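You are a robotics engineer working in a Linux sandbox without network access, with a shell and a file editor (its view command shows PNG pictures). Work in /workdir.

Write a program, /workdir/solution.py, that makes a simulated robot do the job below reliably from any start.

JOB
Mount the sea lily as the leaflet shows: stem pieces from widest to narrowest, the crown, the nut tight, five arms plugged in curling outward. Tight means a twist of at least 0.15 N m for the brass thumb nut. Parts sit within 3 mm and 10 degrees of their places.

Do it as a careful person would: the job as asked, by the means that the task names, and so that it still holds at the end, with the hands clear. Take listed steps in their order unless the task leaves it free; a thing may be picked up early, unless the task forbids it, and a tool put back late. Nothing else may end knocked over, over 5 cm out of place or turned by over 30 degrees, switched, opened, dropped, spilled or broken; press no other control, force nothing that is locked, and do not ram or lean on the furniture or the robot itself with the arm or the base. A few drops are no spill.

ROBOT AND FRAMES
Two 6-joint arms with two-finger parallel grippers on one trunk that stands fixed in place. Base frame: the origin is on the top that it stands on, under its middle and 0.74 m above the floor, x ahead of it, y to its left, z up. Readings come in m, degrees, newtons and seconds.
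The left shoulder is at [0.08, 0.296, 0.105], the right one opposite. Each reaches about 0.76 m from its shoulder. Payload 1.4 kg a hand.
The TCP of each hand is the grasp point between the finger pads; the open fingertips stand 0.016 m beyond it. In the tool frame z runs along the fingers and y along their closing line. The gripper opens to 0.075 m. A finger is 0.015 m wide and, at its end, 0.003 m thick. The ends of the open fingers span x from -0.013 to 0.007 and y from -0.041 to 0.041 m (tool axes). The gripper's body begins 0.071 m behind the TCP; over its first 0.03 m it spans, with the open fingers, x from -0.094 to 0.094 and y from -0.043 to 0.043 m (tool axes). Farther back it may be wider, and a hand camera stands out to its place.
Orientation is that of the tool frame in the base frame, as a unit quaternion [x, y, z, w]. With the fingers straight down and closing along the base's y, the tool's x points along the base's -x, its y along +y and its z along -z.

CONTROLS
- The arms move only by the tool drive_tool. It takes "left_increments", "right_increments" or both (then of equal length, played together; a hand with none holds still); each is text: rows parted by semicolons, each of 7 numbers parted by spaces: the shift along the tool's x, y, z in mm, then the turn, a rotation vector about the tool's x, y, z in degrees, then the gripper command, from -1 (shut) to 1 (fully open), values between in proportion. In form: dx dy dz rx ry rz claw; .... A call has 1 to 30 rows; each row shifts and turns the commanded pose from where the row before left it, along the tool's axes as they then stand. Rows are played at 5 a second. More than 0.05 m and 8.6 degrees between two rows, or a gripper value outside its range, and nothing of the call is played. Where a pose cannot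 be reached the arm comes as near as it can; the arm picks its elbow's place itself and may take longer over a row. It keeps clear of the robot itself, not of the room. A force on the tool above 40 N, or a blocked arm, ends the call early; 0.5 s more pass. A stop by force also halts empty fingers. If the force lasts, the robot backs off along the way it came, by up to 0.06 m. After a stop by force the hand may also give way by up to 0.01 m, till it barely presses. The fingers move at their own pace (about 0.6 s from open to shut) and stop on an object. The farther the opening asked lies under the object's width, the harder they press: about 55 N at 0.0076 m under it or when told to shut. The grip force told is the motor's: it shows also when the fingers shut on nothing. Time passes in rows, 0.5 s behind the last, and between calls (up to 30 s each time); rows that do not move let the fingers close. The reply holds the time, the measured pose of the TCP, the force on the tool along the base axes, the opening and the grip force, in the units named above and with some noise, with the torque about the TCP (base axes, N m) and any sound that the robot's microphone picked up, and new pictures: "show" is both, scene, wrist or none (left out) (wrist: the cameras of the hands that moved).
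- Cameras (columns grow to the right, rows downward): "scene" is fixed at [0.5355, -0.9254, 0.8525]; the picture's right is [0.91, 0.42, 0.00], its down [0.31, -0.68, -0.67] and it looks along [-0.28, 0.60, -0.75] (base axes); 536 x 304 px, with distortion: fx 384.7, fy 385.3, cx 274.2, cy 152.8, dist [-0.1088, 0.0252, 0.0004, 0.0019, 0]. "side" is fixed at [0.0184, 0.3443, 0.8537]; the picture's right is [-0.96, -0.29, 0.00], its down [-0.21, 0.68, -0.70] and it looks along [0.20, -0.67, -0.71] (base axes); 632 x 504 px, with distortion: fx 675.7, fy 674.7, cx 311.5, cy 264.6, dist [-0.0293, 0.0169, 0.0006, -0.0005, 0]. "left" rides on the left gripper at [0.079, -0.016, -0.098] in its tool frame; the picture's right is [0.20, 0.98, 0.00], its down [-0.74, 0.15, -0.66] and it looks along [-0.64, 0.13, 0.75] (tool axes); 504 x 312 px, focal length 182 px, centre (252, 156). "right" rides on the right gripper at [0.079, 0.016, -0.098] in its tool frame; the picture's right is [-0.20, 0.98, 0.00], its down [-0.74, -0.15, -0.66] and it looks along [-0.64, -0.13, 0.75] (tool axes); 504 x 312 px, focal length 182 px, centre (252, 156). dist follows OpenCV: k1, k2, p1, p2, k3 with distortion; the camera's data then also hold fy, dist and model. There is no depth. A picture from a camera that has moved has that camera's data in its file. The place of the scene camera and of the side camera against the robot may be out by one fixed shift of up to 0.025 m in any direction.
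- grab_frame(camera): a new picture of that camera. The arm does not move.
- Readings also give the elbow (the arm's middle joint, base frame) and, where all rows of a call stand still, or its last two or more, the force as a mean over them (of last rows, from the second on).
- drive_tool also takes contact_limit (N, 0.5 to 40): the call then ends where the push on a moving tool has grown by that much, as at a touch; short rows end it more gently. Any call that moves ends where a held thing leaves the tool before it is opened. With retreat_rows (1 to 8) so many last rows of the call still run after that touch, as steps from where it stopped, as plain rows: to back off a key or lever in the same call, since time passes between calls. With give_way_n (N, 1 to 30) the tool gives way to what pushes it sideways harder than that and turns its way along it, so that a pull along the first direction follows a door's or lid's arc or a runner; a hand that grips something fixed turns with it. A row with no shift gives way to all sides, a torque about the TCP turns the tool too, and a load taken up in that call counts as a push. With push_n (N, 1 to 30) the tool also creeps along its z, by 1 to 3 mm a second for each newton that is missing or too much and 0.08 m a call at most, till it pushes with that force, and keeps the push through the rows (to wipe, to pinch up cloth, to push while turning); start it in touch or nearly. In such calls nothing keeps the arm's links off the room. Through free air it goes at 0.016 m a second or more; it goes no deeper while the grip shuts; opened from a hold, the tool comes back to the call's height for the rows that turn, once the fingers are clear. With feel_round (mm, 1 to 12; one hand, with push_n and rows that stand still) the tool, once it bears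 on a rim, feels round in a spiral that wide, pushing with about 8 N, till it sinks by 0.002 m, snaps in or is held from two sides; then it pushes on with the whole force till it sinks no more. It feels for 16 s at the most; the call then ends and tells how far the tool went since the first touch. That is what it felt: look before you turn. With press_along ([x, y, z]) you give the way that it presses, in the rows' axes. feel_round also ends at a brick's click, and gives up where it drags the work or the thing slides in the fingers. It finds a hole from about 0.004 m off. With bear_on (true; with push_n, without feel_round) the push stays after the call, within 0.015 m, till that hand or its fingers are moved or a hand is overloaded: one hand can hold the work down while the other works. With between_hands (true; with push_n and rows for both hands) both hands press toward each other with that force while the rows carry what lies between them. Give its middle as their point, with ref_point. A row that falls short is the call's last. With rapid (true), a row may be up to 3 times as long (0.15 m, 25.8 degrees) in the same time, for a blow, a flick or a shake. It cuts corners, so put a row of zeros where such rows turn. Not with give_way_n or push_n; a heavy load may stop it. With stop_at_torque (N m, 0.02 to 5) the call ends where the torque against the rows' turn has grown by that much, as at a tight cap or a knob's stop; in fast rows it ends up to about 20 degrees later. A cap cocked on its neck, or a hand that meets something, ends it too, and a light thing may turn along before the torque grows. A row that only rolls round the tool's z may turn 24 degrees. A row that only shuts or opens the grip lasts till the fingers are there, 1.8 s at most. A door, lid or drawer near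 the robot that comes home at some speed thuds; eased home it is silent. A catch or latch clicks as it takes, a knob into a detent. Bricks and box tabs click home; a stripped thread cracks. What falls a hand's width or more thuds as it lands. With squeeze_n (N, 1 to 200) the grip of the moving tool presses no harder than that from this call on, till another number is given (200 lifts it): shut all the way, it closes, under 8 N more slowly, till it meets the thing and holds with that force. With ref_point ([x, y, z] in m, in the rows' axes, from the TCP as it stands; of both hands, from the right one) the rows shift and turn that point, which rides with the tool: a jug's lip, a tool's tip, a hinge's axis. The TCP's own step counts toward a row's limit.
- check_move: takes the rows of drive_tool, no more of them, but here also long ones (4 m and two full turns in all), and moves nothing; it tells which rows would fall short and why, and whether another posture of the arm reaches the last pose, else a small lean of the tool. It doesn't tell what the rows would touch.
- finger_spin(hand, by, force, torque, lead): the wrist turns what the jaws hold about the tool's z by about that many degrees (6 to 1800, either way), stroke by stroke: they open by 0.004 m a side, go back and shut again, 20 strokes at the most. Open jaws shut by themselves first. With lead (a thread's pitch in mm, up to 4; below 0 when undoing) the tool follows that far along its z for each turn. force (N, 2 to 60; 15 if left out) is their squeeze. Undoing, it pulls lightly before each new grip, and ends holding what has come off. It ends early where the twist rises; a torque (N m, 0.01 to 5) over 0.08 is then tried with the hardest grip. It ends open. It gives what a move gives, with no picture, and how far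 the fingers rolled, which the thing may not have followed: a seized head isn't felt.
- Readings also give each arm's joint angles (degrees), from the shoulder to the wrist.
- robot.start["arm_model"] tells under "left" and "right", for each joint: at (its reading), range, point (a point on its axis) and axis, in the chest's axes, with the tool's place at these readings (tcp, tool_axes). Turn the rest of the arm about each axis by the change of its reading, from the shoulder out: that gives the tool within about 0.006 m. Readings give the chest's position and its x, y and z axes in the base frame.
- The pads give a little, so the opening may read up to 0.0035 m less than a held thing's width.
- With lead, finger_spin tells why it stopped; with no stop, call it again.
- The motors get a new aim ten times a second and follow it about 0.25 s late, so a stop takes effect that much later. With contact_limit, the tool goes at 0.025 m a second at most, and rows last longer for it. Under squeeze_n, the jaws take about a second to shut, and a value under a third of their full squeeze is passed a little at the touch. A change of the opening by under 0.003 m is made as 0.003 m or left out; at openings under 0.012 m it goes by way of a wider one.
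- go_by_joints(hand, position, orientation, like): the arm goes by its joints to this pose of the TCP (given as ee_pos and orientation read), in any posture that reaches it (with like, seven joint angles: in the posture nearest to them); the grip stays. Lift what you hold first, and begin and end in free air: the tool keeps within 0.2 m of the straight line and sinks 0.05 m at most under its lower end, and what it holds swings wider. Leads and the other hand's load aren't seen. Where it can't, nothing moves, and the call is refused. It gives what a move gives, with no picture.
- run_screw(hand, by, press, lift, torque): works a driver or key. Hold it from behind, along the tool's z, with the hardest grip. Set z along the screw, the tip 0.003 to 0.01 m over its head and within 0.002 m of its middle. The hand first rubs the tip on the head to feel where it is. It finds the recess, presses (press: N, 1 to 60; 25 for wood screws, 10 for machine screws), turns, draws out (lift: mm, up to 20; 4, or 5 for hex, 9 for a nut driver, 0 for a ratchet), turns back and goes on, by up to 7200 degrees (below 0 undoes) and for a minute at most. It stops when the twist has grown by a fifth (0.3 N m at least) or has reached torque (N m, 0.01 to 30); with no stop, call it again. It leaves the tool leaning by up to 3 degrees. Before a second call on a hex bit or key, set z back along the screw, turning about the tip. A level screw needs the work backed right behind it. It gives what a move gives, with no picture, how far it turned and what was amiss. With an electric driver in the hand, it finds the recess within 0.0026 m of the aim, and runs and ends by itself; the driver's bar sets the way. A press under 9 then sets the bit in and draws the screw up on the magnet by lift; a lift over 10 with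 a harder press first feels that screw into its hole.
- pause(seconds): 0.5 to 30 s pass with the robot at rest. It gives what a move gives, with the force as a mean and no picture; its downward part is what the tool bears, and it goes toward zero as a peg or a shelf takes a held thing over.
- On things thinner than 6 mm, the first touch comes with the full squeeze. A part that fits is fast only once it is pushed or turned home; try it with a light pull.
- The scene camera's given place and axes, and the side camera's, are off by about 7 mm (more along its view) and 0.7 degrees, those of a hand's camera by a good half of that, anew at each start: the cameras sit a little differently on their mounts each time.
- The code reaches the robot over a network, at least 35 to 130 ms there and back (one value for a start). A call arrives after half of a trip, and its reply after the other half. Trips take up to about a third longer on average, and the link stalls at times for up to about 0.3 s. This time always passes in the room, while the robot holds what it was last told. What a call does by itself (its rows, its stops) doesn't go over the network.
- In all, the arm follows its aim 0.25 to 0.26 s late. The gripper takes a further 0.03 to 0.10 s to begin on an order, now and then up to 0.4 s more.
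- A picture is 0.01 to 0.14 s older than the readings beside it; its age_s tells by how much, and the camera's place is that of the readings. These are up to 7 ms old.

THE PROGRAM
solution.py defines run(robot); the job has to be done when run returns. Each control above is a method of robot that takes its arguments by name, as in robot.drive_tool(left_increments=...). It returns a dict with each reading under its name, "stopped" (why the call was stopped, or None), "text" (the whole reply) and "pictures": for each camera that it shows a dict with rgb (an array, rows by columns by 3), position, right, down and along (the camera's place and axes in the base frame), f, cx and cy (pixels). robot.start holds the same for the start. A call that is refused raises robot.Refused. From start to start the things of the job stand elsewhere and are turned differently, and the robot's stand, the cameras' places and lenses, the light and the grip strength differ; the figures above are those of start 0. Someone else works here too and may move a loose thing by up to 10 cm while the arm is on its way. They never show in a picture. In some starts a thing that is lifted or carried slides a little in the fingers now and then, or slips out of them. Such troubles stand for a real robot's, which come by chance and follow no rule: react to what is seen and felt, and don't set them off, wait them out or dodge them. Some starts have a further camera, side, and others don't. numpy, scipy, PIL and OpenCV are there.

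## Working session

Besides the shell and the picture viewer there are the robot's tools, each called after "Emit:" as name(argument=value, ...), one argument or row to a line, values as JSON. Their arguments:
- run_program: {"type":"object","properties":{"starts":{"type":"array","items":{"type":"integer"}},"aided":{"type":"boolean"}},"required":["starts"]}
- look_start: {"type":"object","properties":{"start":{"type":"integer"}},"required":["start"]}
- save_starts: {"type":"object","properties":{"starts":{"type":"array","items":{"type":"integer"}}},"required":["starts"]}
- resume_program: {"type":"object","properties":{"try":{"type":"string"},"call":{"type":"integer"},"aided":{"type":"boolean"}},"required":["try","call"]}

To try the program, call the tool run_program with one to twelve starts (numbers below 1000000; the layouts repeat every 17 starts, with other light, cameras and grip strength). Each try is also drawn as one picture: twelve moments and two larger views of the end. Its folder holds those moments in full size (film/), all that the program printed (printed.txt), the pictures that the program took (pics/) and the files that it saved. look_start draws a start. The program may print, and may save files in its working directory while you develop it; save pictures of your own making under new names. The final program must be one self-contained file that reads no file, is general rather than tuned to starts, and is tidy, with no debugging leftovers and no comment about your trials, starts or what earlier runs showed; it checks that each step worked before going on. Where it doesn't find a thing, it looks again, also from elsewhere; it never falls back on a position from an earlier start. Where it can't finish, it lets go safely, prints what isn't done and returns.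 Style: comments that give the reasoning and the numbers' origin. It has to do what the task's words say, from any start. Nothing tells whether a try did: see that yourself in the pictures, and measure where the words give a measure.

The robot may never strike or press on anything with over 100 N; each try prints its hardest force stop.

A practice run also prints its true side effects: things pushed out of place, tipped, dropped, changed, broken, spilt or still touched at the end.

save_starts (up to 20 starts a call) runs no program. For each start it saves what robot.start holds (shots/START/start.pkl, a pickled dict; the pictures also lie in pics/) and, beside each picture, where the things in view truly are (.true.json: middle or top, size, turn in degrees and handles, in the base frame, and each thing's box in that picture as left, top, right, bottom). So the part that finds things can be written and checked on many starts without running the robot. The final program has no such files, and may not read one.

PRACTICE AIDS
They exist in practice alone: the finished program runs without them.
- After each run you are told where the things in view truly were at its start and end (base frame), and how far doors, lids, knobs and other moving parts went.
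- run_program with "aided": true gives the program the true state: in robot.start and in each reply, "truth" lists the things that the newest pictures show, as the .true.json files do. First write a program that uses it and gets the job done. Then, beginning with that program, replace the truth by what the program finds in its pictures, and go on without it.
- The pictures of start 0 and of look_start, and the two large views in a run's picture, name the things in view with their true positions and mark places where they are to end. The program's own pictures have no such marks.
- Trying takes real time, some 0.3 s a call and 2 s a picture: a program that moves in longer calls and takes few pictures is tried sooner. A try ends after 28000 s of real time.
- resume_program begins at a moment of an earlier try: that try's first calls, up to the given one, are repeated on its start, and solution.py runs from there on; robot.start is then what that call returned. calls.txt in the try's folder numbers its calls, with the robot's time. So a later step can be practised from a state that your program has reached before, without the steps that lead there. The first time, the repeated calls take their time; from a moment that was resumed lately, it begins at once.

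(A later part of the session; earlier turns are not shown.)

View /workdir/pics/m0.png

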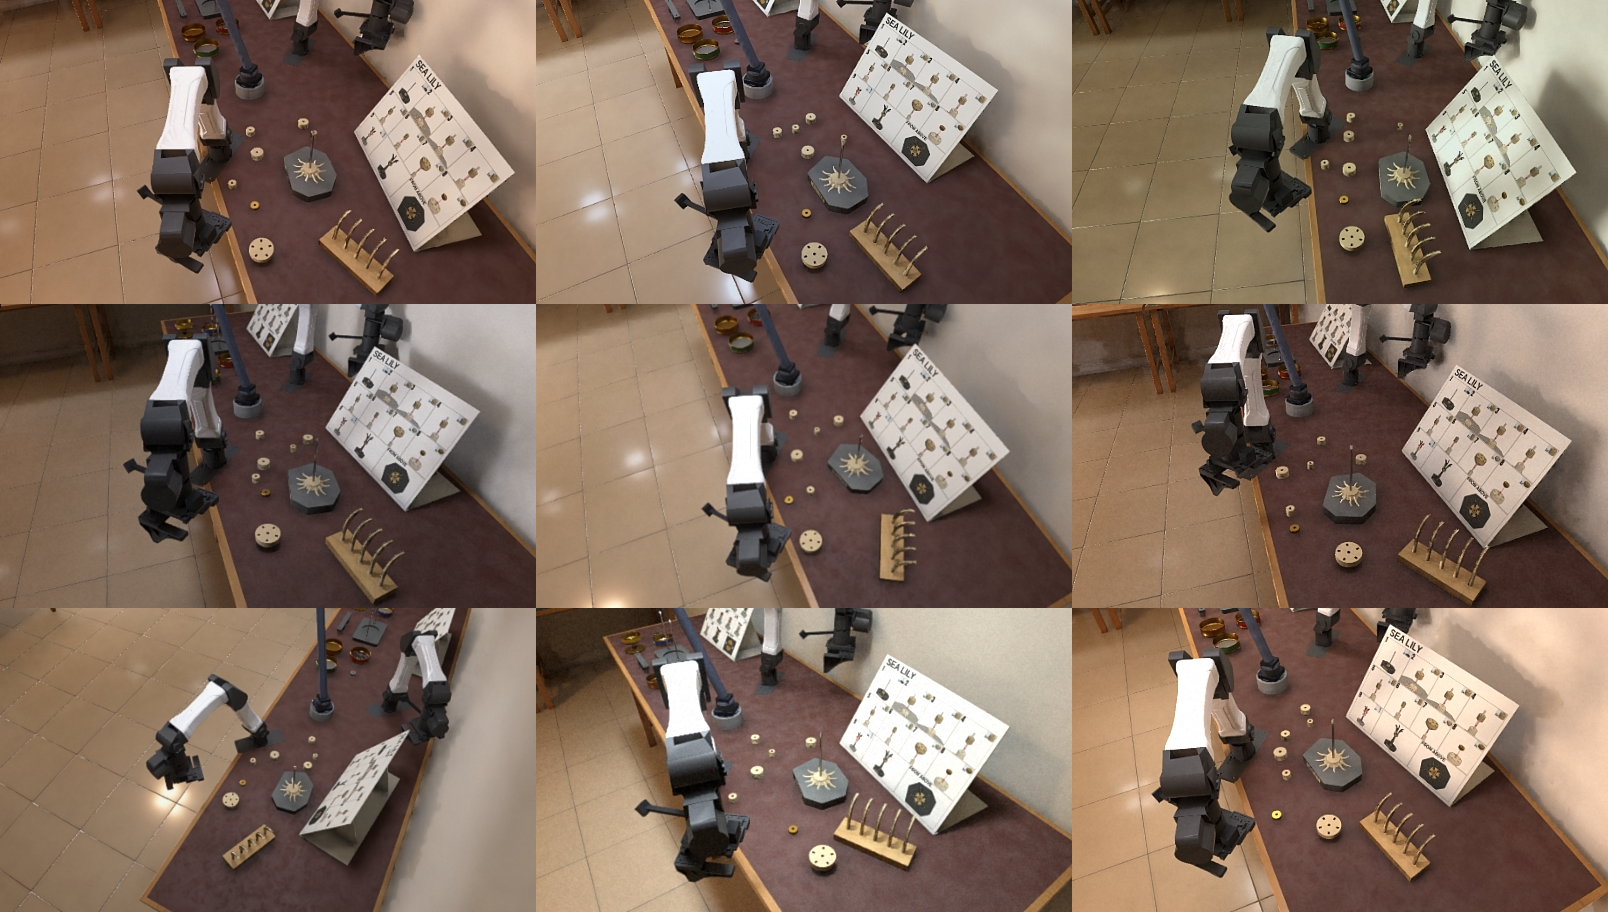

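View /workdir/pics/m1.png

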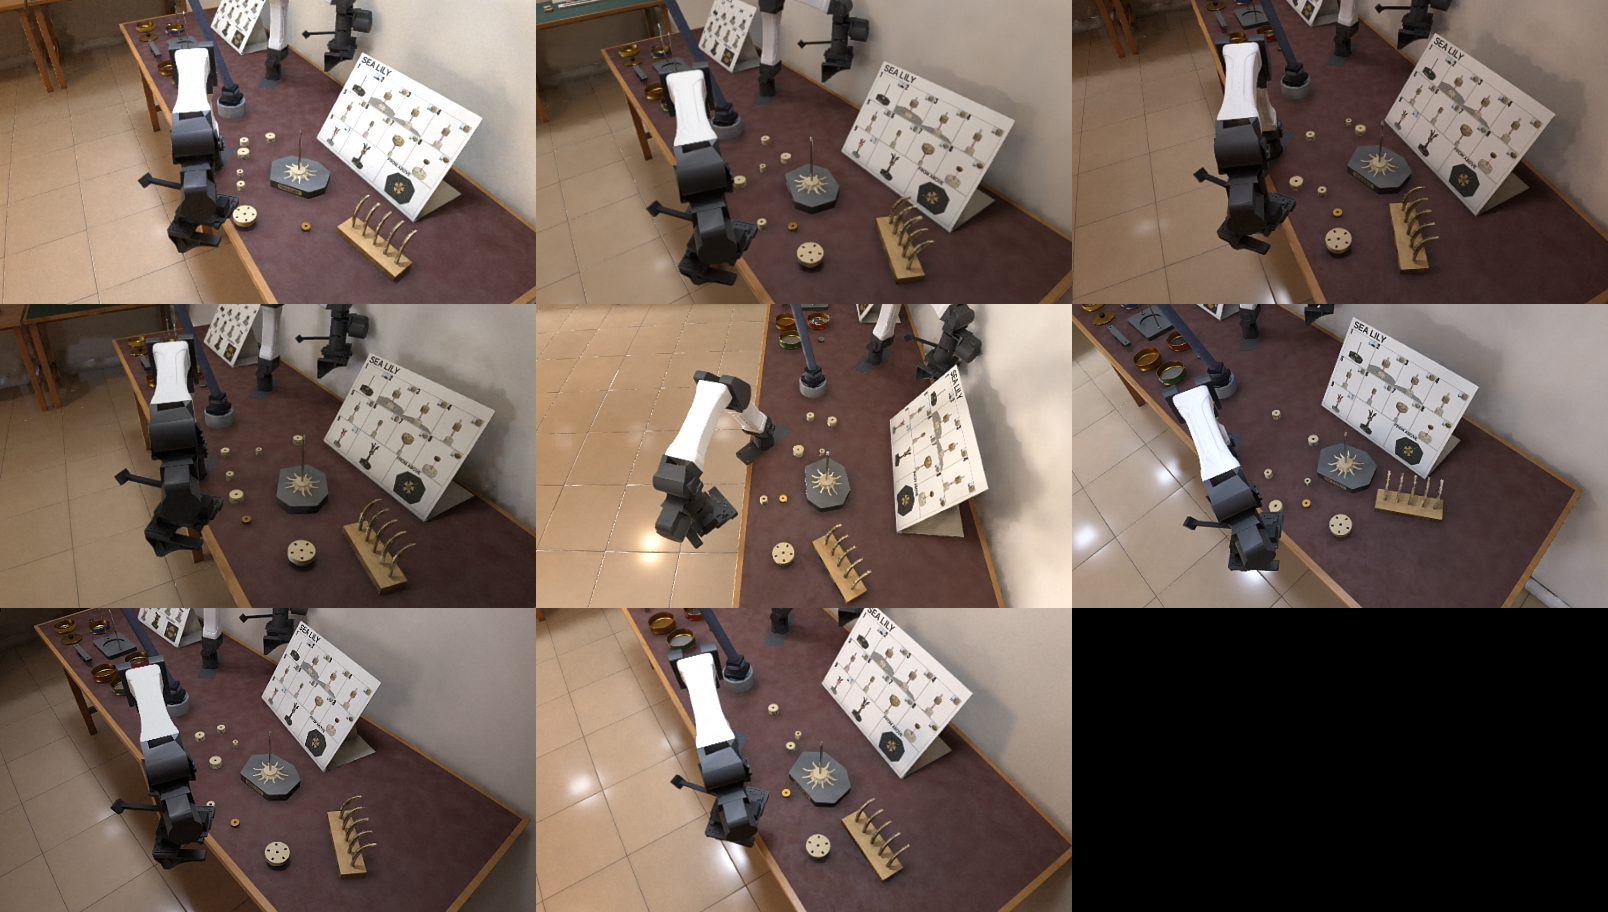

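```bash
cd /workdir; python3 - <<'E'
import json,pickle,glob,numpy as np
for s in range(17):
    d=pickle.load(open(f'shots/{s}/start.pkl','rb'))
    things={}
    for f in glob.glob(f'shots/{s}/pics/*.true.json'):
        for t in json.load(open(f))['things']:
            things[(t['name'],tuple(t['centre']))]=t
    o=f'{s} {"side" in d["pictures"]} '
    for k,t in things.items():
        if t['name'] in('sea lily base','arm holder','sea lily leaflet','sea lily crown','brass thumb nut'): o+=f" {t['name'].split()[-1]} {t['centre'][:2]} {t['yaw']}"
    print(o)
    print('      ',[(t['name'].split()[0],t['centre'][:2]) for t in things.values() if 'stem' in t['name']], [t['name'] for t in things.values() if not any(w in t['name'] for w in ('stem piece','sea lily','feathery','arm holder','brass thumb'))])
E
python3 - <<'E'
from PIL import Image
for s in (4,5):
    i=Image.open(f'/workdir/shots/{s}/pics/000_side.png'); i.resize((i.size[0]*2,i.size[1]*2),Image.LANCZOS).save(f'/workdir/pics/s{s}.png')
E
```

```text
0 True  base [0.33, -0.26] -54.0 crown [0.317, -0.536] -9.0 nut [0.239, -0.422] -122.0 holder [0.524, -0.459] -23.0
       [('widest', [0.163, -0.26]), ('wide', [0.236, -0.085]), ('middling', [0.102, -0.186]), ('narrow', [0.153, -0.389]), ('narrowest', [0.283, -0.115])] []
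1 True  base [0.358, -0.306] -45.0 crown [0.357, -0.532] -53.0 nut [0.304, -0.422] -101.0 leaflet [0.49, -0.017] -41.0 holder [0.509, -0.475] -37.0
       [('widest', [0.246, -0.226]), ('wide', [0.213, -0.091]), ('middling', [0.137, -0.18]), ('narrow', [0.184, -0.149]), ('narrowest', [0.331, -0.144])] []
2 True  base [0.361, -0.298] -53.0 crown [0.361, -0.538] -37.0 nut [0.273, -0.452] -162.0 holder [0.475, -0.477] -43.0
       [('widest', [0.223, -0.361]), ('wide', [0.142, -0.254]), ('middling', [0.096, -0.181]), ('narrow', [0.157, -0.388]), ('narrowest', [0.244, -0.124])] []
3 True  base [0.368, -0.284] -60.0 crown [0.34, -0.496] -49.0 nut [0.261, -0.358] -150.0 leaflet [0.511, -0.045] -40.0 holder [0.552, -0.47] -36.0
       [('widest', [0.199, -0.253]), ('wide', [0.266, -0.081]), ('middling', [0.118, -0.127]), ('narrow', [0.211, -0.32]), ('narrowest', [0.244, -0.147])] []
4 True  base [0.338, -0.247] -32.0 crown [0.301, -0.523] -45.0 nut [0.194, -0.425] -130.0 holder [0.506, -0.453] -75.0 leaflet [0.502, -0.124] -45.0
       [('widest', [0.155, -0.276]), ('wide', [0.227, -0.093]), ('middling', [0.076, -0.125]), ('narrow', [0.24, -0.375]), ('narrowest', [0.176, -0.161])] []
5 True  base [0.382, -0.355] -72.0 crown [0.463, -0.537] -73.0 nut [0.308, -0.514] -106.0
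       [('widest', [0.161, -0.348]), ('wide', [0.333, -0.191]), ('middling', [0.18, -0.156]), ('narrow', [0.268, -0.468]), ('narrowest', [0.215, -0.282])] ['clamp thumb nut']
6 True  base [0.338, -0.255] -44.0 crown [0.305, -0.485] -53.0 nut [0.238, -0.422] -125.0 holder [0.494, -0.473] -68.0 leaflet [0.456, -0.07] -54.0
       [('widest', [0.159, -0.268]), ('wide', [0.247, -0.162]), ('middling', [0.132, -0.099]), ('narrow', [0.158, -0.357]), ('narrowest', [0.213, -0.117])] []
7 True  base [0.366, -0.255] -62.0 crown [0.411, -0.507] -32.0 nut [0.326, -0.429] -161.0 holder [0.52, -0.436] -20.0
       [('widest', [0.181, -0.246]), ('wide', [0.303, -0.081]), ('middling', [0.127, -0.094]), ('narrow', [0.149, -0.357]), ('narrowest', [0.199, -0.155])] []
8 True  base [0.318, -0.253] -37.0 crown [0.381, -0.449] -52.0 nut [0.246, -0.457] -164.0 leaflet [0.511, -0.088] -31.0 holder [0.536, -0.432] -32.0
       [('widest', [0.166, -0.275]), ('wide', [0.157, -0.083]), ('middling', [0.149, -0.206]), ('narrow', [0.214, -0.336]), ('narrowest', [0.195, -0.133])] []
9 True  base [0.323, -0.278] -8.0 crown [0.236, -0.477] -41.0 nut [0.387, -0.454] -121.0 holder [0.552, -0.469] -35.0
       [('widest', [0.135, -0.23]), ('wide', [0.188, -0.128]), ('middling', [0.116, -0.174]), ('narrow', [0.182, -0.366]), ('narrowest', [0.16, -0.319])] []
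10 True  base [0.34, -0.251] -64.0 crown [0.376, -0.489] -53.0 nut [0.317, -0.4] -115.0 holder [0.569, -0.427] -73.0
       [('widest', [0.134, -0.262]), ('wide', [0.237, -0.131]), ('middling', [0.149, -0.046]), ('narrow', [0.241, -0.407]), ('narrowest', [0.181, -0.19])] []
11 True  base [0.375, -0.267] -25.0 crown [0.354, -0.528] -64.0 nut [0.321, -0.446] -144.0 holder [0.497, -0.457] -67.0
       [('widest', [0.187, -0.394]), ('wide', [0.277, -0.136]), ('middling', [0.147, -0.212]), ('narrow', [0.261, -0.399]), ('narrowest', [0.232, -0.113])] []
12 True  base [0.368, -0.281] -78.0 crown [0.423, -0.503] -55.0 nut [0.268, -0.432] -118.0 holder [0.569, -0.454] -56.0 leaflet [0.588, -0.095] -43.0
       [('widest', [0.214, -0.364]), ('wide', [0.294, -0.055]), ('middling', [0.105, -0.186]), ('narrow', [0.164, -0.289]), ('narrowest', [0.199, -0.151])] []
13 True  base [0.328, -0.278] -42.0 crown [0.395, -0.523] -20.0 nut [0.267, -0.406] -103.0 leaflet [0.516, -0.032] -51.0 holder [0.521, -0.444] -17.0
       [('widest', [0.176, -0.251]), ('wide', [0.17, -0.08]), ('middling', [0.099, -0.116]), ('narrow', [0.231, -0.449]), ('narrowest', [0.235, -0.202])] []
14 True  base [0.421, -0.342] -31.0 crown [0.401, -0.531] -83.0 nut [0.309, -0.458] -145.0 holder [0.588, -0.473] -13.0
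       [('widest', [0.227, -0.468]), ('wide', [0.324, -0.246]), ('middling', [0.202, -0.137]), ('narrow', [0.197, -0.361]), ('narrowest', [0.311, -0.392])] []
15 True  base [0.365, -0.308] -40.0 crown [0.404, -0.57] -26.0 nut [0.289, -0.48] -98.0 leaflet [0.486, -0.044] -58.0 holder [0.567, -0.517] -81.0
       [('widest', [0.197, -0.268]), ('wide', [0.124, -0.157]), ('middling', [0.185, -0.115]), ('narrow', [0.216, -0.433]), ('narrowest', [0.243, -0.182])] []
16 True  base [0.338, -0.31] -39.0 crown [0.372, -0.511] -29.0 nut [0.258, -0.377] -134.0 leaflet [0.483, -0.043] -47.0 holder [0.499, -0.473] -48.0
       [('widest', [0.133, -0.359]), ('wide', [0.147, -0.102]), ('middling', [0.234, -0.23]), ('narrow', [0.166, -0.418]), ('narrowest', [0.245, -0.182])] []
```

View /workdir/pics/s4.png

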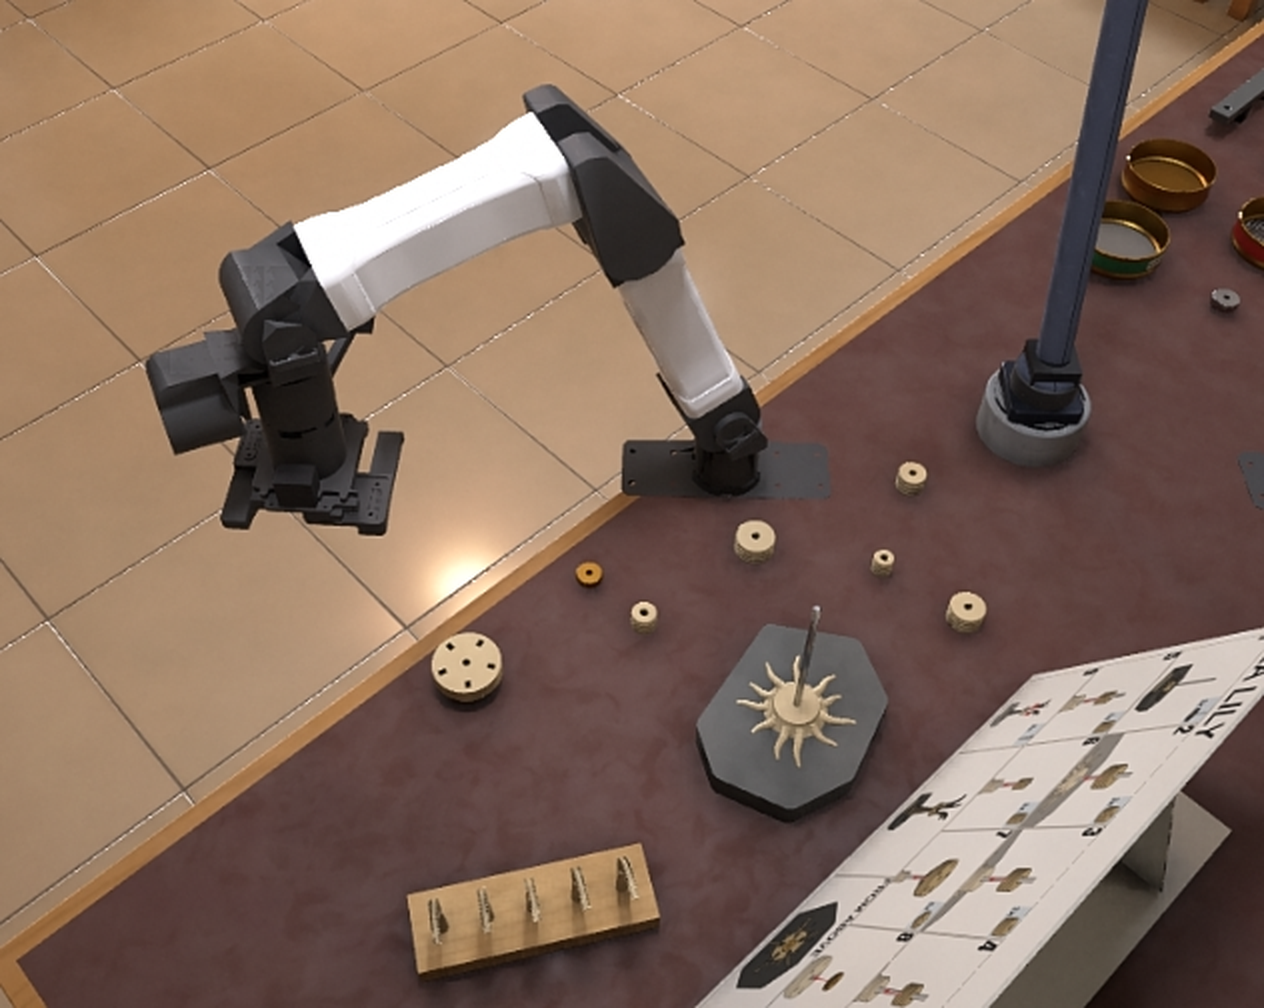

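Emit:
look_start(
  start=3,
)

```text
time: 0.0
left_ee_pos: [0.2997, 0.2427, 0.1268]
left_orientation: [0.0, 1.0, -0.001, -0.005]
left_ft_force: [0.0, 0.5, 0.7]
left_wrist_torque: [0.0, -0.02, 0.01]
left_width: 0.0749
left_grasp_force: 0.1
left_joint angles: [11.3, 4.2, 0.0, 99.9, 76.4, 89.8, 11.3]
left_elbow: [0.099, 0.2921, 0.368]
right_ee_pos: [0.1874, -0.6303, 0.1202]
right_orientation: [0.003, 1.0, -0.011, -0.002]
right_ft_force: [-0.1, -0.5, -0.3]
right_wrist_torque: [-0.02, 0.0, 0.02]
right_width: 0.0749
right_grasp_force: 0.0
right_joint angles: [-62.3, 21.4, 0.0, 80.2, 77.4, 90.7, -61.9]
right_elbow: [0.1142, -0.403, 0.3511]
chest position: [-0.0, -0.0001, 0.1049]
chest axes: [[1.0, 0.0, 0.0], [0.0, 1.0, 0.0], [0.0, 0.0, 1.0]]
pictures: runs/002_start3/pics/000_scene.png, runs/002_start3/pics/000_right.png, runs/002_start3/pics/000_left.png, runs/002_start3/pics/000_side.png
```

View /workdir/runs/002_start3/pics/000_side.png

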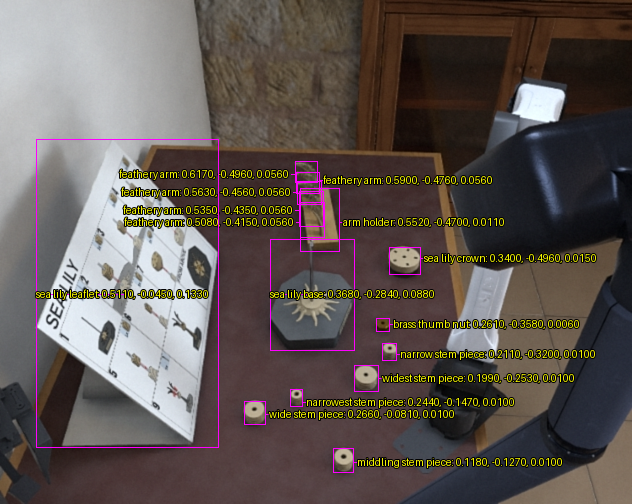

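```bash
cd /workdir; ls runs runs/*; python3 - <<'E'
from PIL import Image
ims=[Image.open(f'/workdir/shots/{s}/pics/000_side.png') for s in range(17)]
M=Image.new('RGB',(421*4,336*4))
for k,i in enumerate(ims[1:]): M.paste(i.resize((421,336),Image.LANCZOS),((k%4)*421,(k//4)*336))
M.save(f'/workdir/pics/m2.png')
E
```

```text
runs:
002_start3

runs/002_start3:
pics
```

View /workdir/pics/m2.png

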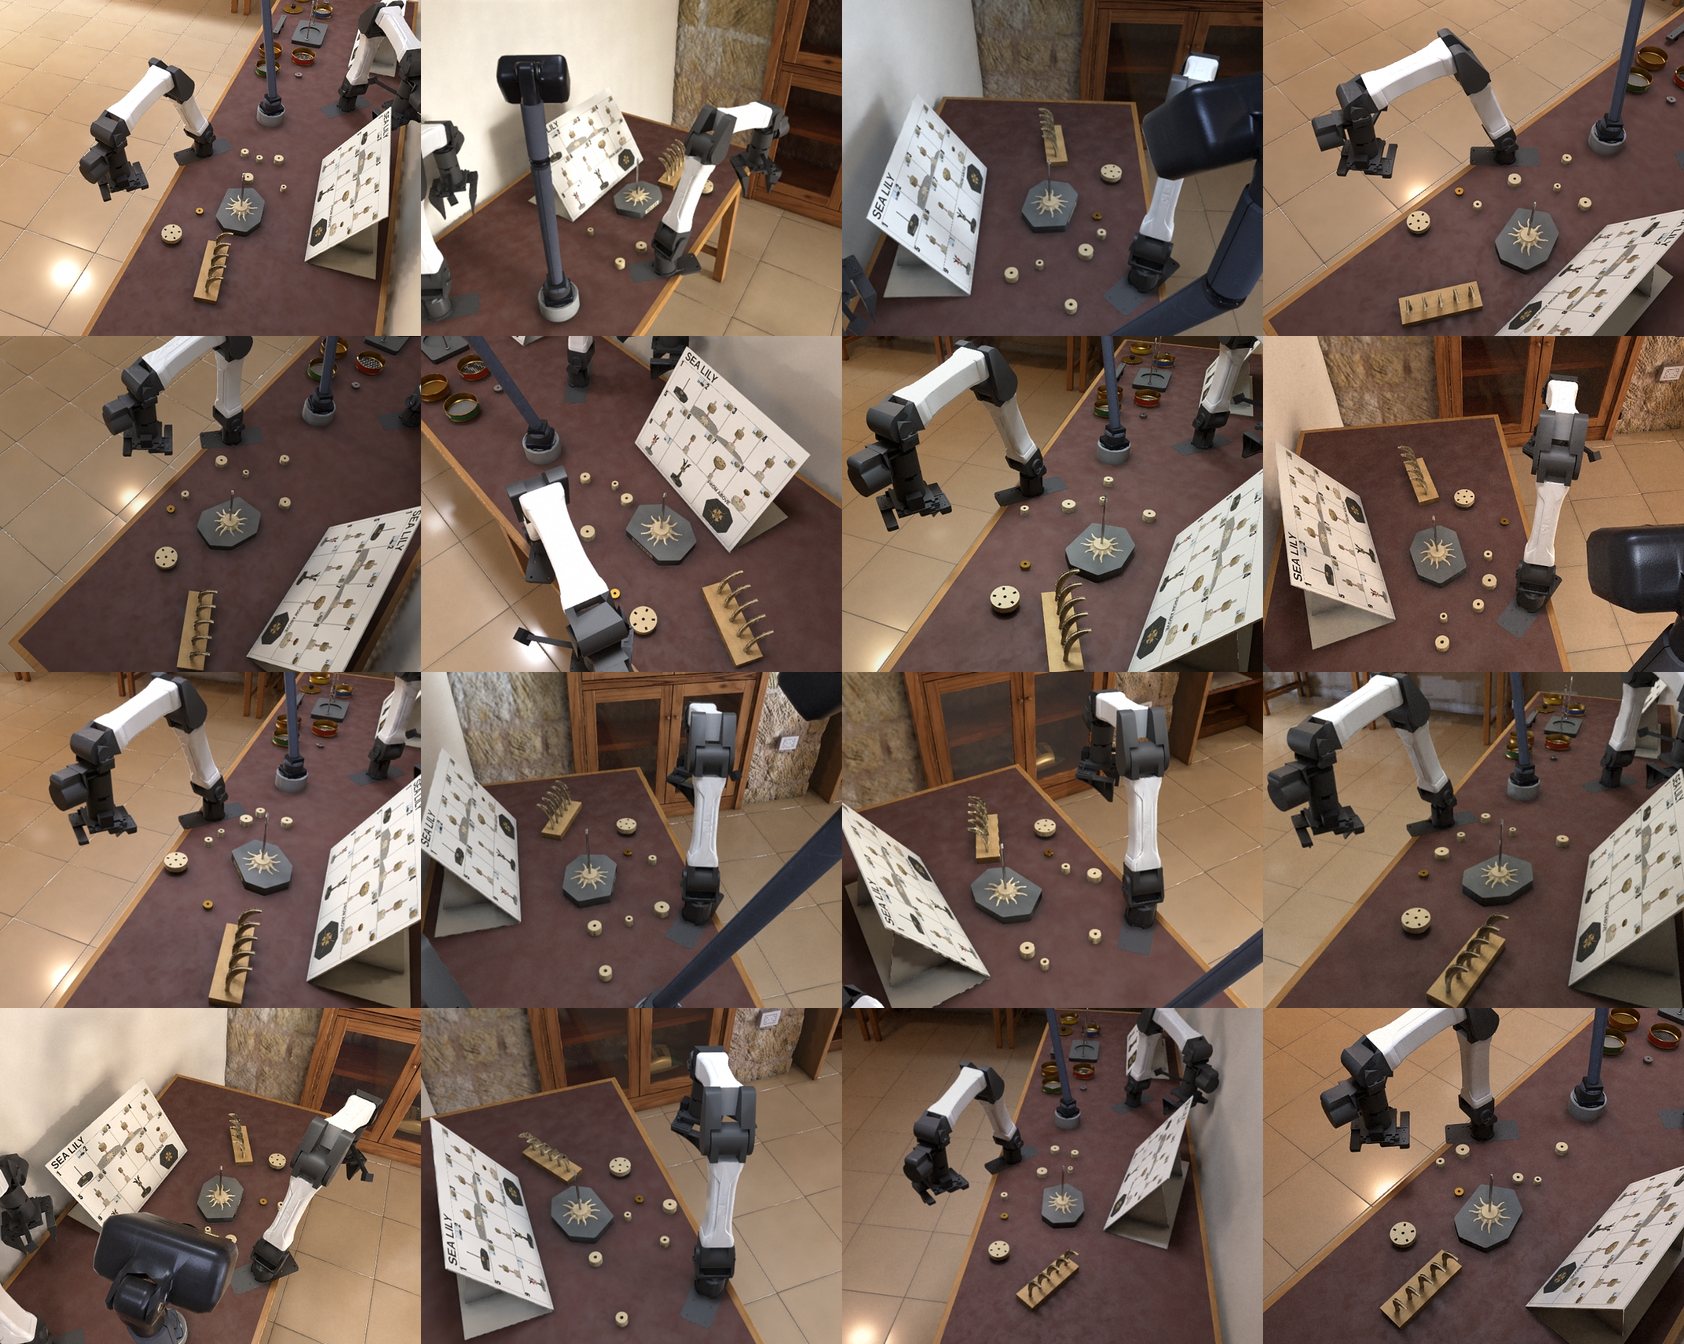

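```bash
mkdir -p /workdir/dev && cd /workdir/dev && cat > lib0.py <<'E'
import numpy as np, pickle, cv2, time
from scipy.spatial.transform import Rotation as Rot
R0=np.diag([-1.,1,-1])
def ori(yaw,tilt=0.,side=0.):
    return Rot.from_euler('z',yaw,degrees=True).as_matrix()@R0@Rot.from_euler('y',tilt,degrees=True).as_matrix()@Rot.from_euler('x',side,degrees=True).as_matrix()
class Arm:
    def __init__(s,robot,hand='right'):
        s.r=robot; s.h=hand; s.last=robot.start; s.log=[]; s.claw=1.
        s.p,s.R=s.meas()
        s.rec('start',robot.start)
    def meas(s):
        return np.array(s.last[s.h+'_ee_pos'],float),Rot.from_quat(s.last[s.h+'_orientation']).as_matrix()
    def rec(s,tag,r):
        d={k:v for k,v in r.items()}
        s.log.append(dict(tag=tag,reply=d,cp=s.p.copy(),cR=s.R.copy()))
    def rows(s,p,R,step=0.03,turn=7.,n=None):
        rv=Rot.from_matrix(s.R.T@R).as_rotvec(degrees=True)
        if n is None: n=max(1,int(np.ceil(max(np.linalg.norm(p-s.p)/step,np.linalg.norm(rv)/turn))))
        out=[];Rc=s.R.copy()
        for i in range(n):
            d=Rc.T@(p-s.p)/n*1000
            out.append([*d,*(rv/n),s.claw]); Rc=Rc@Rot.from_rotvec(rv/n,degrees=True).as_matrix()
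        return out
    def drive(s,rows,tag='',**kw):
        t=';'.join(' '.join('%.4f'%v for v in r) for r in rows)
        r=s.r.drive_tool(**{s.h+'_increments':t},**kw); s.last=r
        return r
    def go(s,p=None,R=None,tag='',still=0,step=0.03,turn=7.,n=None,quiet=False,**kw):
        p=s.p if p is None else np.array(p,float); R=s.R if R is None else R
        rows=s.rows(p,R,step,turn,n)+[[0]*6+[s.claw]]*still
        while len(rows)>30:
            s.drive(rows[:30]); rows=rows[30:]
        r=s.drive(rows,**kw); s.p,s.R=p.copy(),R.copy(); s.rec(tag,r)
        mp,mR=s.meas()
        if not quiet: print(tag,'t=%.1f'%r['time'],'cmd',p.round(4),'err',((mp-p)*1000).round(1),Rot.from_matrix(mR@R.T).as_rotvec(degrees=True).round(2),'F',r[s.h+'_ft_force'],'w',r[s.h+'_width'],'q',r[s.h+'_joint angles'],r['stopped'])
        return r
    def pic(s,tag='',cam=None):
        r=s.r.grab_frame(camera=cam or s.h); s.rec(tag,r); return r
    def save(s,name='log.pkl'):
        pickle.dump(s.log,open(name,'wb'))
def truth(r,name):
    return [t for t in r['truth'] if t['name']==name]
E
cat > e1.py <<'E'
def run(robot):
    a=Arm(robot)
    print(robot.start.keys()); print(robot.start.get('truth'))
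    try:
        r=a.go([0.1874,-0.63,0.26],tag='up'); print(r['text'])
        a.go(still=3,tag='still')
        a.go(still=3,tag='still')
        r=a.go([0.25,-0.45,0.28],ori(0),tag='v1',show='wrist',still=2); print(r['text']); print(r.keys())
        r=a.pic('again'); print(r['text']); print(r.keys())
        a.go([0.25,-0.25,0.28],ori(20),tag='v2',show='wrist',still=2)
        a.go([0.36,-0.2,0.27],ori(60,0),tag='leaf',show='wrist',still=2)
        a.go([0.33,-0.14,0.24],ori(60,-10),tag='leaf',show='wrist',still=2)
        a.go([0.46,-0.21,0.24],ori(60,-10),tag='leaf',show='wrist',still=2)
        a.go([0.368,-0.284,0.24],ori(10),tag='rod',show='wrist',still=2)
        a.go([0.368,-0.284,0.205],ori(10),tag='rod',show='both',still=2)
        a.go([0.368,-0.284,0.24],ori(10),tag='rod')
        a.go([0.34,-0.496,0.24],ori(-30),tag='crown')
        a.go([0.34,-0.496,0.06],ori(-30),tag='crown',show='wrist',still=2)
        a.go([0.261,-0.358,0.06],ori(-10),tag='nut',show='wrist',still=2)
        a.go([0.199,-0.253,0.06],ori(10),tag='piece',show='wrist',still=2)
        a.go([0.199,-0.253,0.2],ori(10),tag='piece')
        a.go([0.3,-0.45,0.2],ori(-30),tag='')
        a.go([0.508,-0.42,0.15],ori(-30),tag='arms',show='wrist',still=2)
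        a.go([0.55,-0.46,0.15],ori(54),tag='arms',show='wrist',still=2)
        a.go([0.55,-0.46,0.15],ori(-126),tag='arms',show='both',still=2)
        a.go([0.45,-0.39,0.15],ori(-36),tag='arms',still=2)
        a.go([0.455,-0.385,0.06],ori(-36),tag='arms',show='both',still=2)
    finally:
        a.save()
E
cat lib0.py e1.py > ../solution.py
```

```text
(no output)
```

Emit:
run_program(
  starts=[3],
  aided=true,
)

```text
start 3: the program ran to its end; ended at 42 s after 23 calls; force stops 3, the hardest at 41 N; side effects: none; picture: runs/003_start3/film.png
truly, at the start (base frame, m): sea lily base middle [0.368, -0.284, 0.088], turned -60.0 degrees; widest stem piece middle [0.199, -0.253, 0.01], turned -48.0 degrees; wide stem piece middle [0.266, -0.081, 0.01], turned -29.0 degrees; middling stem piece middle [0.118, -0.127, 0.01], turned -41.0 degrees; narrow stem piece middle [0.211, -0.32, 0.01], turned -9.0 degrees; narrowest stem piece middle [0.244, -0.147, 0.01], turned -44.0 degrees; sea lily crown middle [0.34, -0.496, 0.015], turned -49.0 degrees; feathery arm middle [0.508, -0.415, 0.056], turned 54.0 degrees; feathery arm middle [0.535, -0.435, 0.056], turned 54.0 degrees; feathery arm middle [0.563, -0.456, 0.056], turned 54.0 degrees; feathery arm middle [0.59, -0.476, 0.056], turned 54.0 degrees; feathery arm middle [0.617, -0.496, 0.056], turned 54.0 degrees; brass thumb nut middle [0.261, -0.358, 0.006], turned -150.0 degrees; sea lily leaflet middle [0.511, -0.045, 0.133], turned -40.0 degrees; arm holder middle [0.552, -0.47, 0.011], turned -36.0 degrees
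truly, at the end (base frame, m): 
 w 0.0749 q [-1.6, 14.7, 0.0, 92.6, 72.7, 90.4, -11.9] None
rod t=18.5 cmd [ 0.368 -0.284  0.24 ] err [ -12.   -34.9 -102.1] [-0.44 -0.27  0.33] F [-2.0, 0.0, -2.2] w 0.0749 q [-1.6, 14.6, 0.0, 85.1, 80.0, 90.4, -11.9] None
crown t=20.6 cmd [ 0.34  -0.496  0.24 ] err [-21.4 -19.5 -95.2] [2.81 1.62 0.57] F [-4.8, 5.8, -2.2] w 0.0749 q [-39.1, 28.1, 0.0, 65.4, 89.5, 88.9, -9.7] None
crown t=22.6 cmd [ 0.34  -0.496  0.06 ] err [-18.2 -40.  -12.2] [-1.98 -2.08  0.31] F [-0.7, -0.3, 1.4] w 0.0749 q [-40.6, 26.1, 0.0, 89.6, 61.4, 90.2, -10.9] stopped in row 7 (right hand): the force on the tool passed its limit at 41 N (the readings are from after the stop); the commanded pose is now the measured one
nut t=24.8 cmd [ 0.261 -0.358  0.06 ] err [ -1.1 -69.9 -19.7] [-8.9  -5.56 -1.18] F [-0.7, -4.5, 5.4] w 0.0745 q [-25.8, -3.6, 0.0, 127.3, 47.3, 95.7, -15.1] None
piece t=25.9 cmd [ 0.199 -0.253  0.06 ] err [  44.1 -123.6  -25.9] [ -7.29  -9.07 -13.99] F [1.6, -4.8, 5.6] w 0.0745 q [-15.1, -13.0, 0.0, 136.7, 46.3, 95.9, -11.6] None
piece t=27.4 cmd [ 0.199 -0.253  0.2  ] err [ 21.1 -97.  -86.4] [ -1.57  -4.4  -10.91] F [1.6, 0.5, 7.1] w 0.0749 q [-13.2, -18.0, 0.0, 121.7, 71.7, 90.9, -12.4] stopped in row 5 (right hand): the force on the tool passed its limit at 40 N (the readings are from after the stop); the commanded pose is now the measured one
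 t=29.5 cmd [ 0.3  -0.45  0.2 ] err [ -25.6 -118.8  -76. ] [ -2.92  -2.9  -11.62] F [-5.6, 6.8, -2.9] w 0.0749 q [-50.3, 21.8, 0.0, 78.1, 75.9, 90.0, -8.7] None
arms t=31.1 cmd [ 0.508 -0.42   0.15 ] err [-107.2 -156.6  -45.6] [ -3.04  -3.82 -11.72] F [-8.1, 4.9, -1.7] w 0.0749 q [-39.2, 49.4, 0.0, 38.1, 87.7, 90.4, 2.6] None
arms t=32.0 cmd [ 0.55 -0.46  0.15] err [-148.5 -119.3  -48. ] [ -0.19  -5.23 -89.11] F [-1.7, 2.3, -0.4] w 0.0749 q [-38.7, 50.4, 0.0, 36.8, 88.2, 90.7, -3.5] None
arms t=36.4 cmd [ 0.55 -0.46  0.15] err [-151.7 -122.2  -53.2] [ -1.95  -3.87 -36.36] F [5.0, -4.4, 2.4] w 0.0749 q [-44.9, 29.1, 0.0, 74.9, 71.7, 90.0, 117.5] None
arms t=40.0 cmd [ 0.45 -0.39  0.15] err [-88.9 -76.  -59.7] [ -1.92  -4.03 -36.74] F [0.1, -0.9, 0.9] w 0.0749 q [-33.1, 19.3, 0.0, 89.3, 67.1, 90.9, 39.6] None
arms t=41.5 cmd [ 0.455 -0.385  0.06 ] err [-82.9 -85.4 -41. ] [ -2.03  -4.73 -36.48] F [3.0, -2.7, 1.9] w 0.0749 q [-32.8, 24.4, 0.0, 98.7, 51.8, 90.8, 39.7] stopped in row 5 (right hand): the force on the tool passed its limit at 40 N (the readings are from after the stop); the commanded pose is now the measured one
```

```bash
cd /workdir/runs/003_start3; ls . pics film; cat calls.txt | cut -c1-200 | head -12; sed -n 3,100p printed.txt | cut -c1-330 | head -80
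```

```text
.:
calls.txt
film
film.png
log.pkl
pics
printed.txt
solution.py

film:
00_0s.png
01_5s.png
02_5s.png
03_12s.png
04_18s.png
05_23s.png
06_23s.png
07_30s.png
08_36s.png
09_42s.png
10_42s.png
11_42s.png

pics:
000_left.json
000_left.png
000_right.json
000_right.png
000_scene.json
000_scene.png
000_side.json
000_side.png
004_right.json
004_right.png
006_right.json
006_right.png
007_right.json
007_right.png
008_right.json
008_right.png
009_right.json
009_right.png
011_right.json
011_right.png
012_right.json
012_right.png
013_right.json
013_right.png
013_scene.json
013_scene.png
016_right.json
016_right.png
018_right.json
018_right.png
019_right.json
019_right.png
023_right.json
023_right.png
024_right.json
024_right.png
025_right.json
025_right.png
025_scene.json
025_scene.png
027_right.json
027_right.png
027_scene.json
027_scene.png
1 1.0 s drive_tool
2 2.3 s drive_tool
3 3.7 s drive_tool
4 5.5 s drive_tool
5 5.5 s grab_frame
6 7.9 s drive_tool
7 10.1 s drive_tool
8 11.6 s drive_tool
9 13.6 s drive_tool
10 16.1 s drive_tool
11 17.5 s drive_tool
12 18.5 s drive_tool
up t=1.0 cmd [ 0.1874 -0.63    0.26  ] err [ -0.8   1.6 -93.8] [-0.34 -0.23 -0.11] F [-1.3, 2.5, -1.2] w 0.0749 q [-62.2, 21.9, 0.0, 69.0, 87.7, 90.7, -61.8] None
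time: 1.0
left_ee_pos: [0.2997, 0.2428, 0.1268]
left_orientation: [0.0, 1.0, -0.001, -0.005]
left_ft_force: [0.0, 0.4, -0.6]
left_wrist_torque: [0.02, 0.01, -0.01]
left_width: 0.0749
left_grasp_force: 0.0
left_joint angles: [11.2, 4.2, 0.0, 99.9, 76.4, 89.7, 11.3]
left_elbow: [0.099, 0.2921, 0.368]
right_ee_pos: [0.1866, -0.6284, 0.1662]
right_orientation: [0.004, 1.0, -0.014, 0.0]
right_ft_force: [-1.3, 2.5, -1.2]
right_wrist_torque: [-0.03, -0.01, -0.01]
right_width: 0.0749
right_grasp_force: 0.0
right_joint angles: [-62.2, 21.9, 0.0, 69.0, 87.7, 90.7, -61.8]
right_elbow: [0.1151, -0.4049, 0.3499]
right hand out of reach, approached as far as the arm can: row 2 (row 2: joint 4 at its end (1 is at the shoulder); short by 0.01 m and 0.0 degrees)
right joints allow a turn about the tool's z of: [10.0, -50.0]
chest position: [-0.0, -0.0001, 0.1049]
chest axes: [[1.0, 0.0, 0.0], [0.0, 1.0, 0.0], [0.0, 0.0, 1.0]]
still t=2.3 cmd [ 0.1874 -0.63    0.26  ] err [ -0.8   1.4 -93.9] [-0.34 -0.34 -0.11] F [-0.5, 1.6, -1.0] w 0.0749 q [-62.3, 21.9, 0.0, 69.0, 87.7, 90.7, -61.8] None
still t=3.7 cmd [ 0.1874 -0.63    0.26  ] err [ -0.8   1.4 -93.9] [-0.34 -0.34 -0.11] F [-1.2, 1.9, -1.1] w 0.0749 q [-62.3, 21.9, 0.0, 69.0, 87.7, 90.7, -61.8] None
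v1 t=5.5 cmd [ 0.25 -0.45  0.28] err [ -10.9  -36.5 -100.4] [-0.8  -0.46 -0.23] F [1.8, -1.3, 0.7] w 0.0749 q [-39.8, 4.4, 0.0, 87.4, 87.3, 90.3, -39.6] None
time: 5.5
left_ee_pos: [0.2997, 0.2428, 0.1268]
left_orientation: [0.0, 1.0, -0.001, -0.005]
left_ft_force: [0.4, 0.0, 0.9]
left_wrist_torque: [-0.01, -0.01, 0.01]
left_width: 0.0749
left_grasp_force: 0.0
left_joint angles: [11.2, 4.2, 0.0, 99.9, 76.4, 89.7, 11.3]
left_elbow: [0.099, 0.2921, 0.368]
right_ee_pos: [0.2391, -0.4865, 0.1796]
right_orientation: [0.002, 1.0, -0.007, 0.004]
right_ft_force: [1.8, -1.3, 0.7]
right_wrist_torque: [-0.01, -0.03, 0.04]
right_width: 0.0749
right_grasp_force: 0.0
right_joint angles: [-39.8, 4.4, 0.0, 87.4, 87.3, 90.3, -39.6]
right_elbow: [0.0909, -0.326, 0.3681]
right hand out of reach, approached as far as the arm can: row 6 (row 6: joint 4 at its end (1 is at the shoulder); short by 0.01 m and 0.0 degrees)
right joints allow a turn about the tool's z of: [170.0, -80.0]
chest position: [-0.0, -0.0001, 0.1049]
chest axes: [[1.0, 0.0, 0.0], [0.0, 1.0, 0.0], [0.0, 0.0, 1.0]]
dict_keys(['stopped', 'text', 'time', 'left_ee_pos', 'left_orientation', 'left_ft_force', 'left_wrist_torque', 'left_width', 'left_grasp_force', 'left_joint angles', 'left_elbow', 'right_ee_pos', 'right_orientation', 'right_ft_force', 'right_wrist_torque', 'right_width', 'right_grasp_force', 'right_joint angles', 'right_elbow', 
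taken
dict_keys(['stopped', 'text', 'taken', 'truth', 'pictures'])
v2 t=7.9 cmd [ 0.25 -0.25  0.28] err [ -10.5  -35.3 -104.3] [-0.11 -0.72 -0.08] F [-0.1, -0.1, 0.2] w 0.0749 q [7.8, -10.2, 0.0, 102.1, 87.4, 90.1, -12.1] None
leaf t=10.1 cmd [ 0.36 -0.2   0.27] err [ -12.8  -34.4 -100.2] [-0.44 -0.39 -0.25] F [-1.8, -1.8, -2.2] w 0.0749 q [18.8, 12.6, 0.0, 80.4, 86.8, 90.6, -40.9] None
leaf t=11.6 cmd [ 0.33 -0.14  0.24] err [ -10.9  -37.6 -103.4] [-0.84 -0.3   0.07] F [1.5, 0.8, 1.2] w 0.0749 q [27.4, 3.5, 0.0, 97.4, 70.8, 85.5, -32.4] None
leaf t=13.6 cmd [ 0.46 -0.21  0.24] err [ -12.4  -35.5 -100.1] [-0.86 -0.69 -0.12] F [-2.8, -0.2, -1.7] w 0.0749 q [10.0, 27.5, 0.0, 66.0, 79.6, 83.3, -49.6] None
rod t=16.1 cmd [ 0.368 -0.284  0.24 ] err [ -10.7  -33.5 -101.4] [-0.43 -0.38  0.44] F [0.8, 0.8, -0.1] w 0.0749 q [-1.4, 14.8, 0.0, 84.7, 80.1, 90.4, -11.9] None
rod t=17.5 cmd [ 0.368 -0.284  0.205] err [ -12.4  -34.6 -100. ] [-0.46 -0.04  0.33] F [1.1, -0.6, 1.0] w 0.0749 q [-1.6, 14.7, 0.0, 92.6, 72.7, 90.4, -11.9] None
rod t=18.5 cmd [ 0.368 -0.284  0.24 ] err [ -12.   -34.9 -102.1] [-0.44 -0.27  0.33] F [-2.0, 0.0, -2.2] w 0.0749 q [-1.6, 14.6, 0.0, 85.1, 80.0, 90.4, -11.9] None
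crown t=20.6 cmd [ 0.34  -0.496  0.24 ] err [-21.4 -19.5 -95.2] [2.81 1.62 0.57] F [-4.8, 5.8, -2.2] w 0.0749 q [-39.1, 28.1, 0.0, 65.4, 89.5, 88.9, -9.7] None
crown t=22.6 cmd [ 0.34  -0.496  0.06 ] err [-18.2 -40.  -12.2] [-1.98 -2.08  0.31] F [-0.7, -0.3, 1.4] w 0.0749 q [-40.6, 26.1, 0.0, 89.6, 61.4, 90.2, -10.9] stopped in row 7 (right hand): the force on the tool passed its limit at 41 N (the readings are from after the stop); the commanded pose is now the measured one
nut t=24.8 cmd [ 0.261 -0.358  0.06 ] err [ -1.1 -69.9 -19.7] [-8.9  -5.56 -1.18] F [-0.7, -4.5, 5.4] w 0.0745 q [-25.8, -3.6, 0.0, 127.3, 47.3, 95.7, -15.1] None
piece t=25.9 cmd [ 0.199 -0.253  0.06 ] err [  44.1 -123.6  -25.9] [ -7.29  -9.07 -13.99] F [1.6, -4.8, 5.6] w 0.0745 q [-15.1, -13.0, 0.0, 136.7, 46.3, 95.9, -11.6] None
piece t=27.4 cmd [ 0.199 -0.253  0.2  ] err [ 21.1 -97.  -86.4] [ -1.57  -4.4  -10.91] F [1.6, 0.5, 7.1] w 0.0749 q [-13.2, -18.0, 0.0, 121.7, 71.7, 90.9, -12.4] stopped in row 5 (right hand): the force on the tool passed its limit at 40 N (the readings are from after the stop); the commanded pose is now the measured one
 t=29.5 cmd [ 0.3  -0.45  0.2 ] err [ -25.6 -118.8  -76. ] [ -2.92  -2.9  -11.62] F [-5.6, 6.8, -2.9] w 0.0749 q [-50.3, 21.8, 0.0, 78.1, 75.9, 90.0, -8.7] None
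arms t=31.1 cmd [ 0.508 -0.42   0.15 ] err [-107.2 -156.6  -45.6] [ -3.04  -3.82 -11.72] F [-8.1, 4.9, -1.7] w 0.0749 q [-39.2, 49.4, 0.0, 38.1, 87.7, 90.4, 2.6] None
arms t=32.0 cmd [ 0.55 -0.46  0.15] err [-148.5 -119.3  -48. ] [ -0.19  -5.23 -89.11] F [-1.7, 2.3, -0.4] w 0.0749 q [-38.7, 50.4, 0.0, 36.8, 88.2, 90.7, -3.5] None
arms t=36.4 cmd [ 0.55 -0.46  0.15] err [-151.7 -122.2  -53.2] [ -1.95  -3.87 -36.36] F [5.0, -4.4, 2.4] w 0.0749 q [-44.9, 29.1, 0.0, 74.9, 71.7, 90.0, 117.5] None
arms t=40.0 cmd [ 0.45 -0.39  0.15] err [-88.9 -76.  -59.7] [ -1.92  -4.03 -36.74] F [0.1, -0.9, 0.9] w 0.0749 q [-33.1, 19.3, 0.0, 89.3, 67.1, 90.9, 39.6] None
arms t=41.5 cmd [ 0.455 -0.385  0.06 ] err [-82.9 -85.4 -41. ] [ -2.03  -4.73 -36.48] F [3.0, -2.7, 1.9] w 0.0749 q [-32.8, 24.4, 0.0, 98.7, 51.8, 90.8, 39.7] stopped in row 5 (right hand): the force on the tool passed its limit at 40 N (the readings are from after the stop); the commanded pose is now the measured one
```

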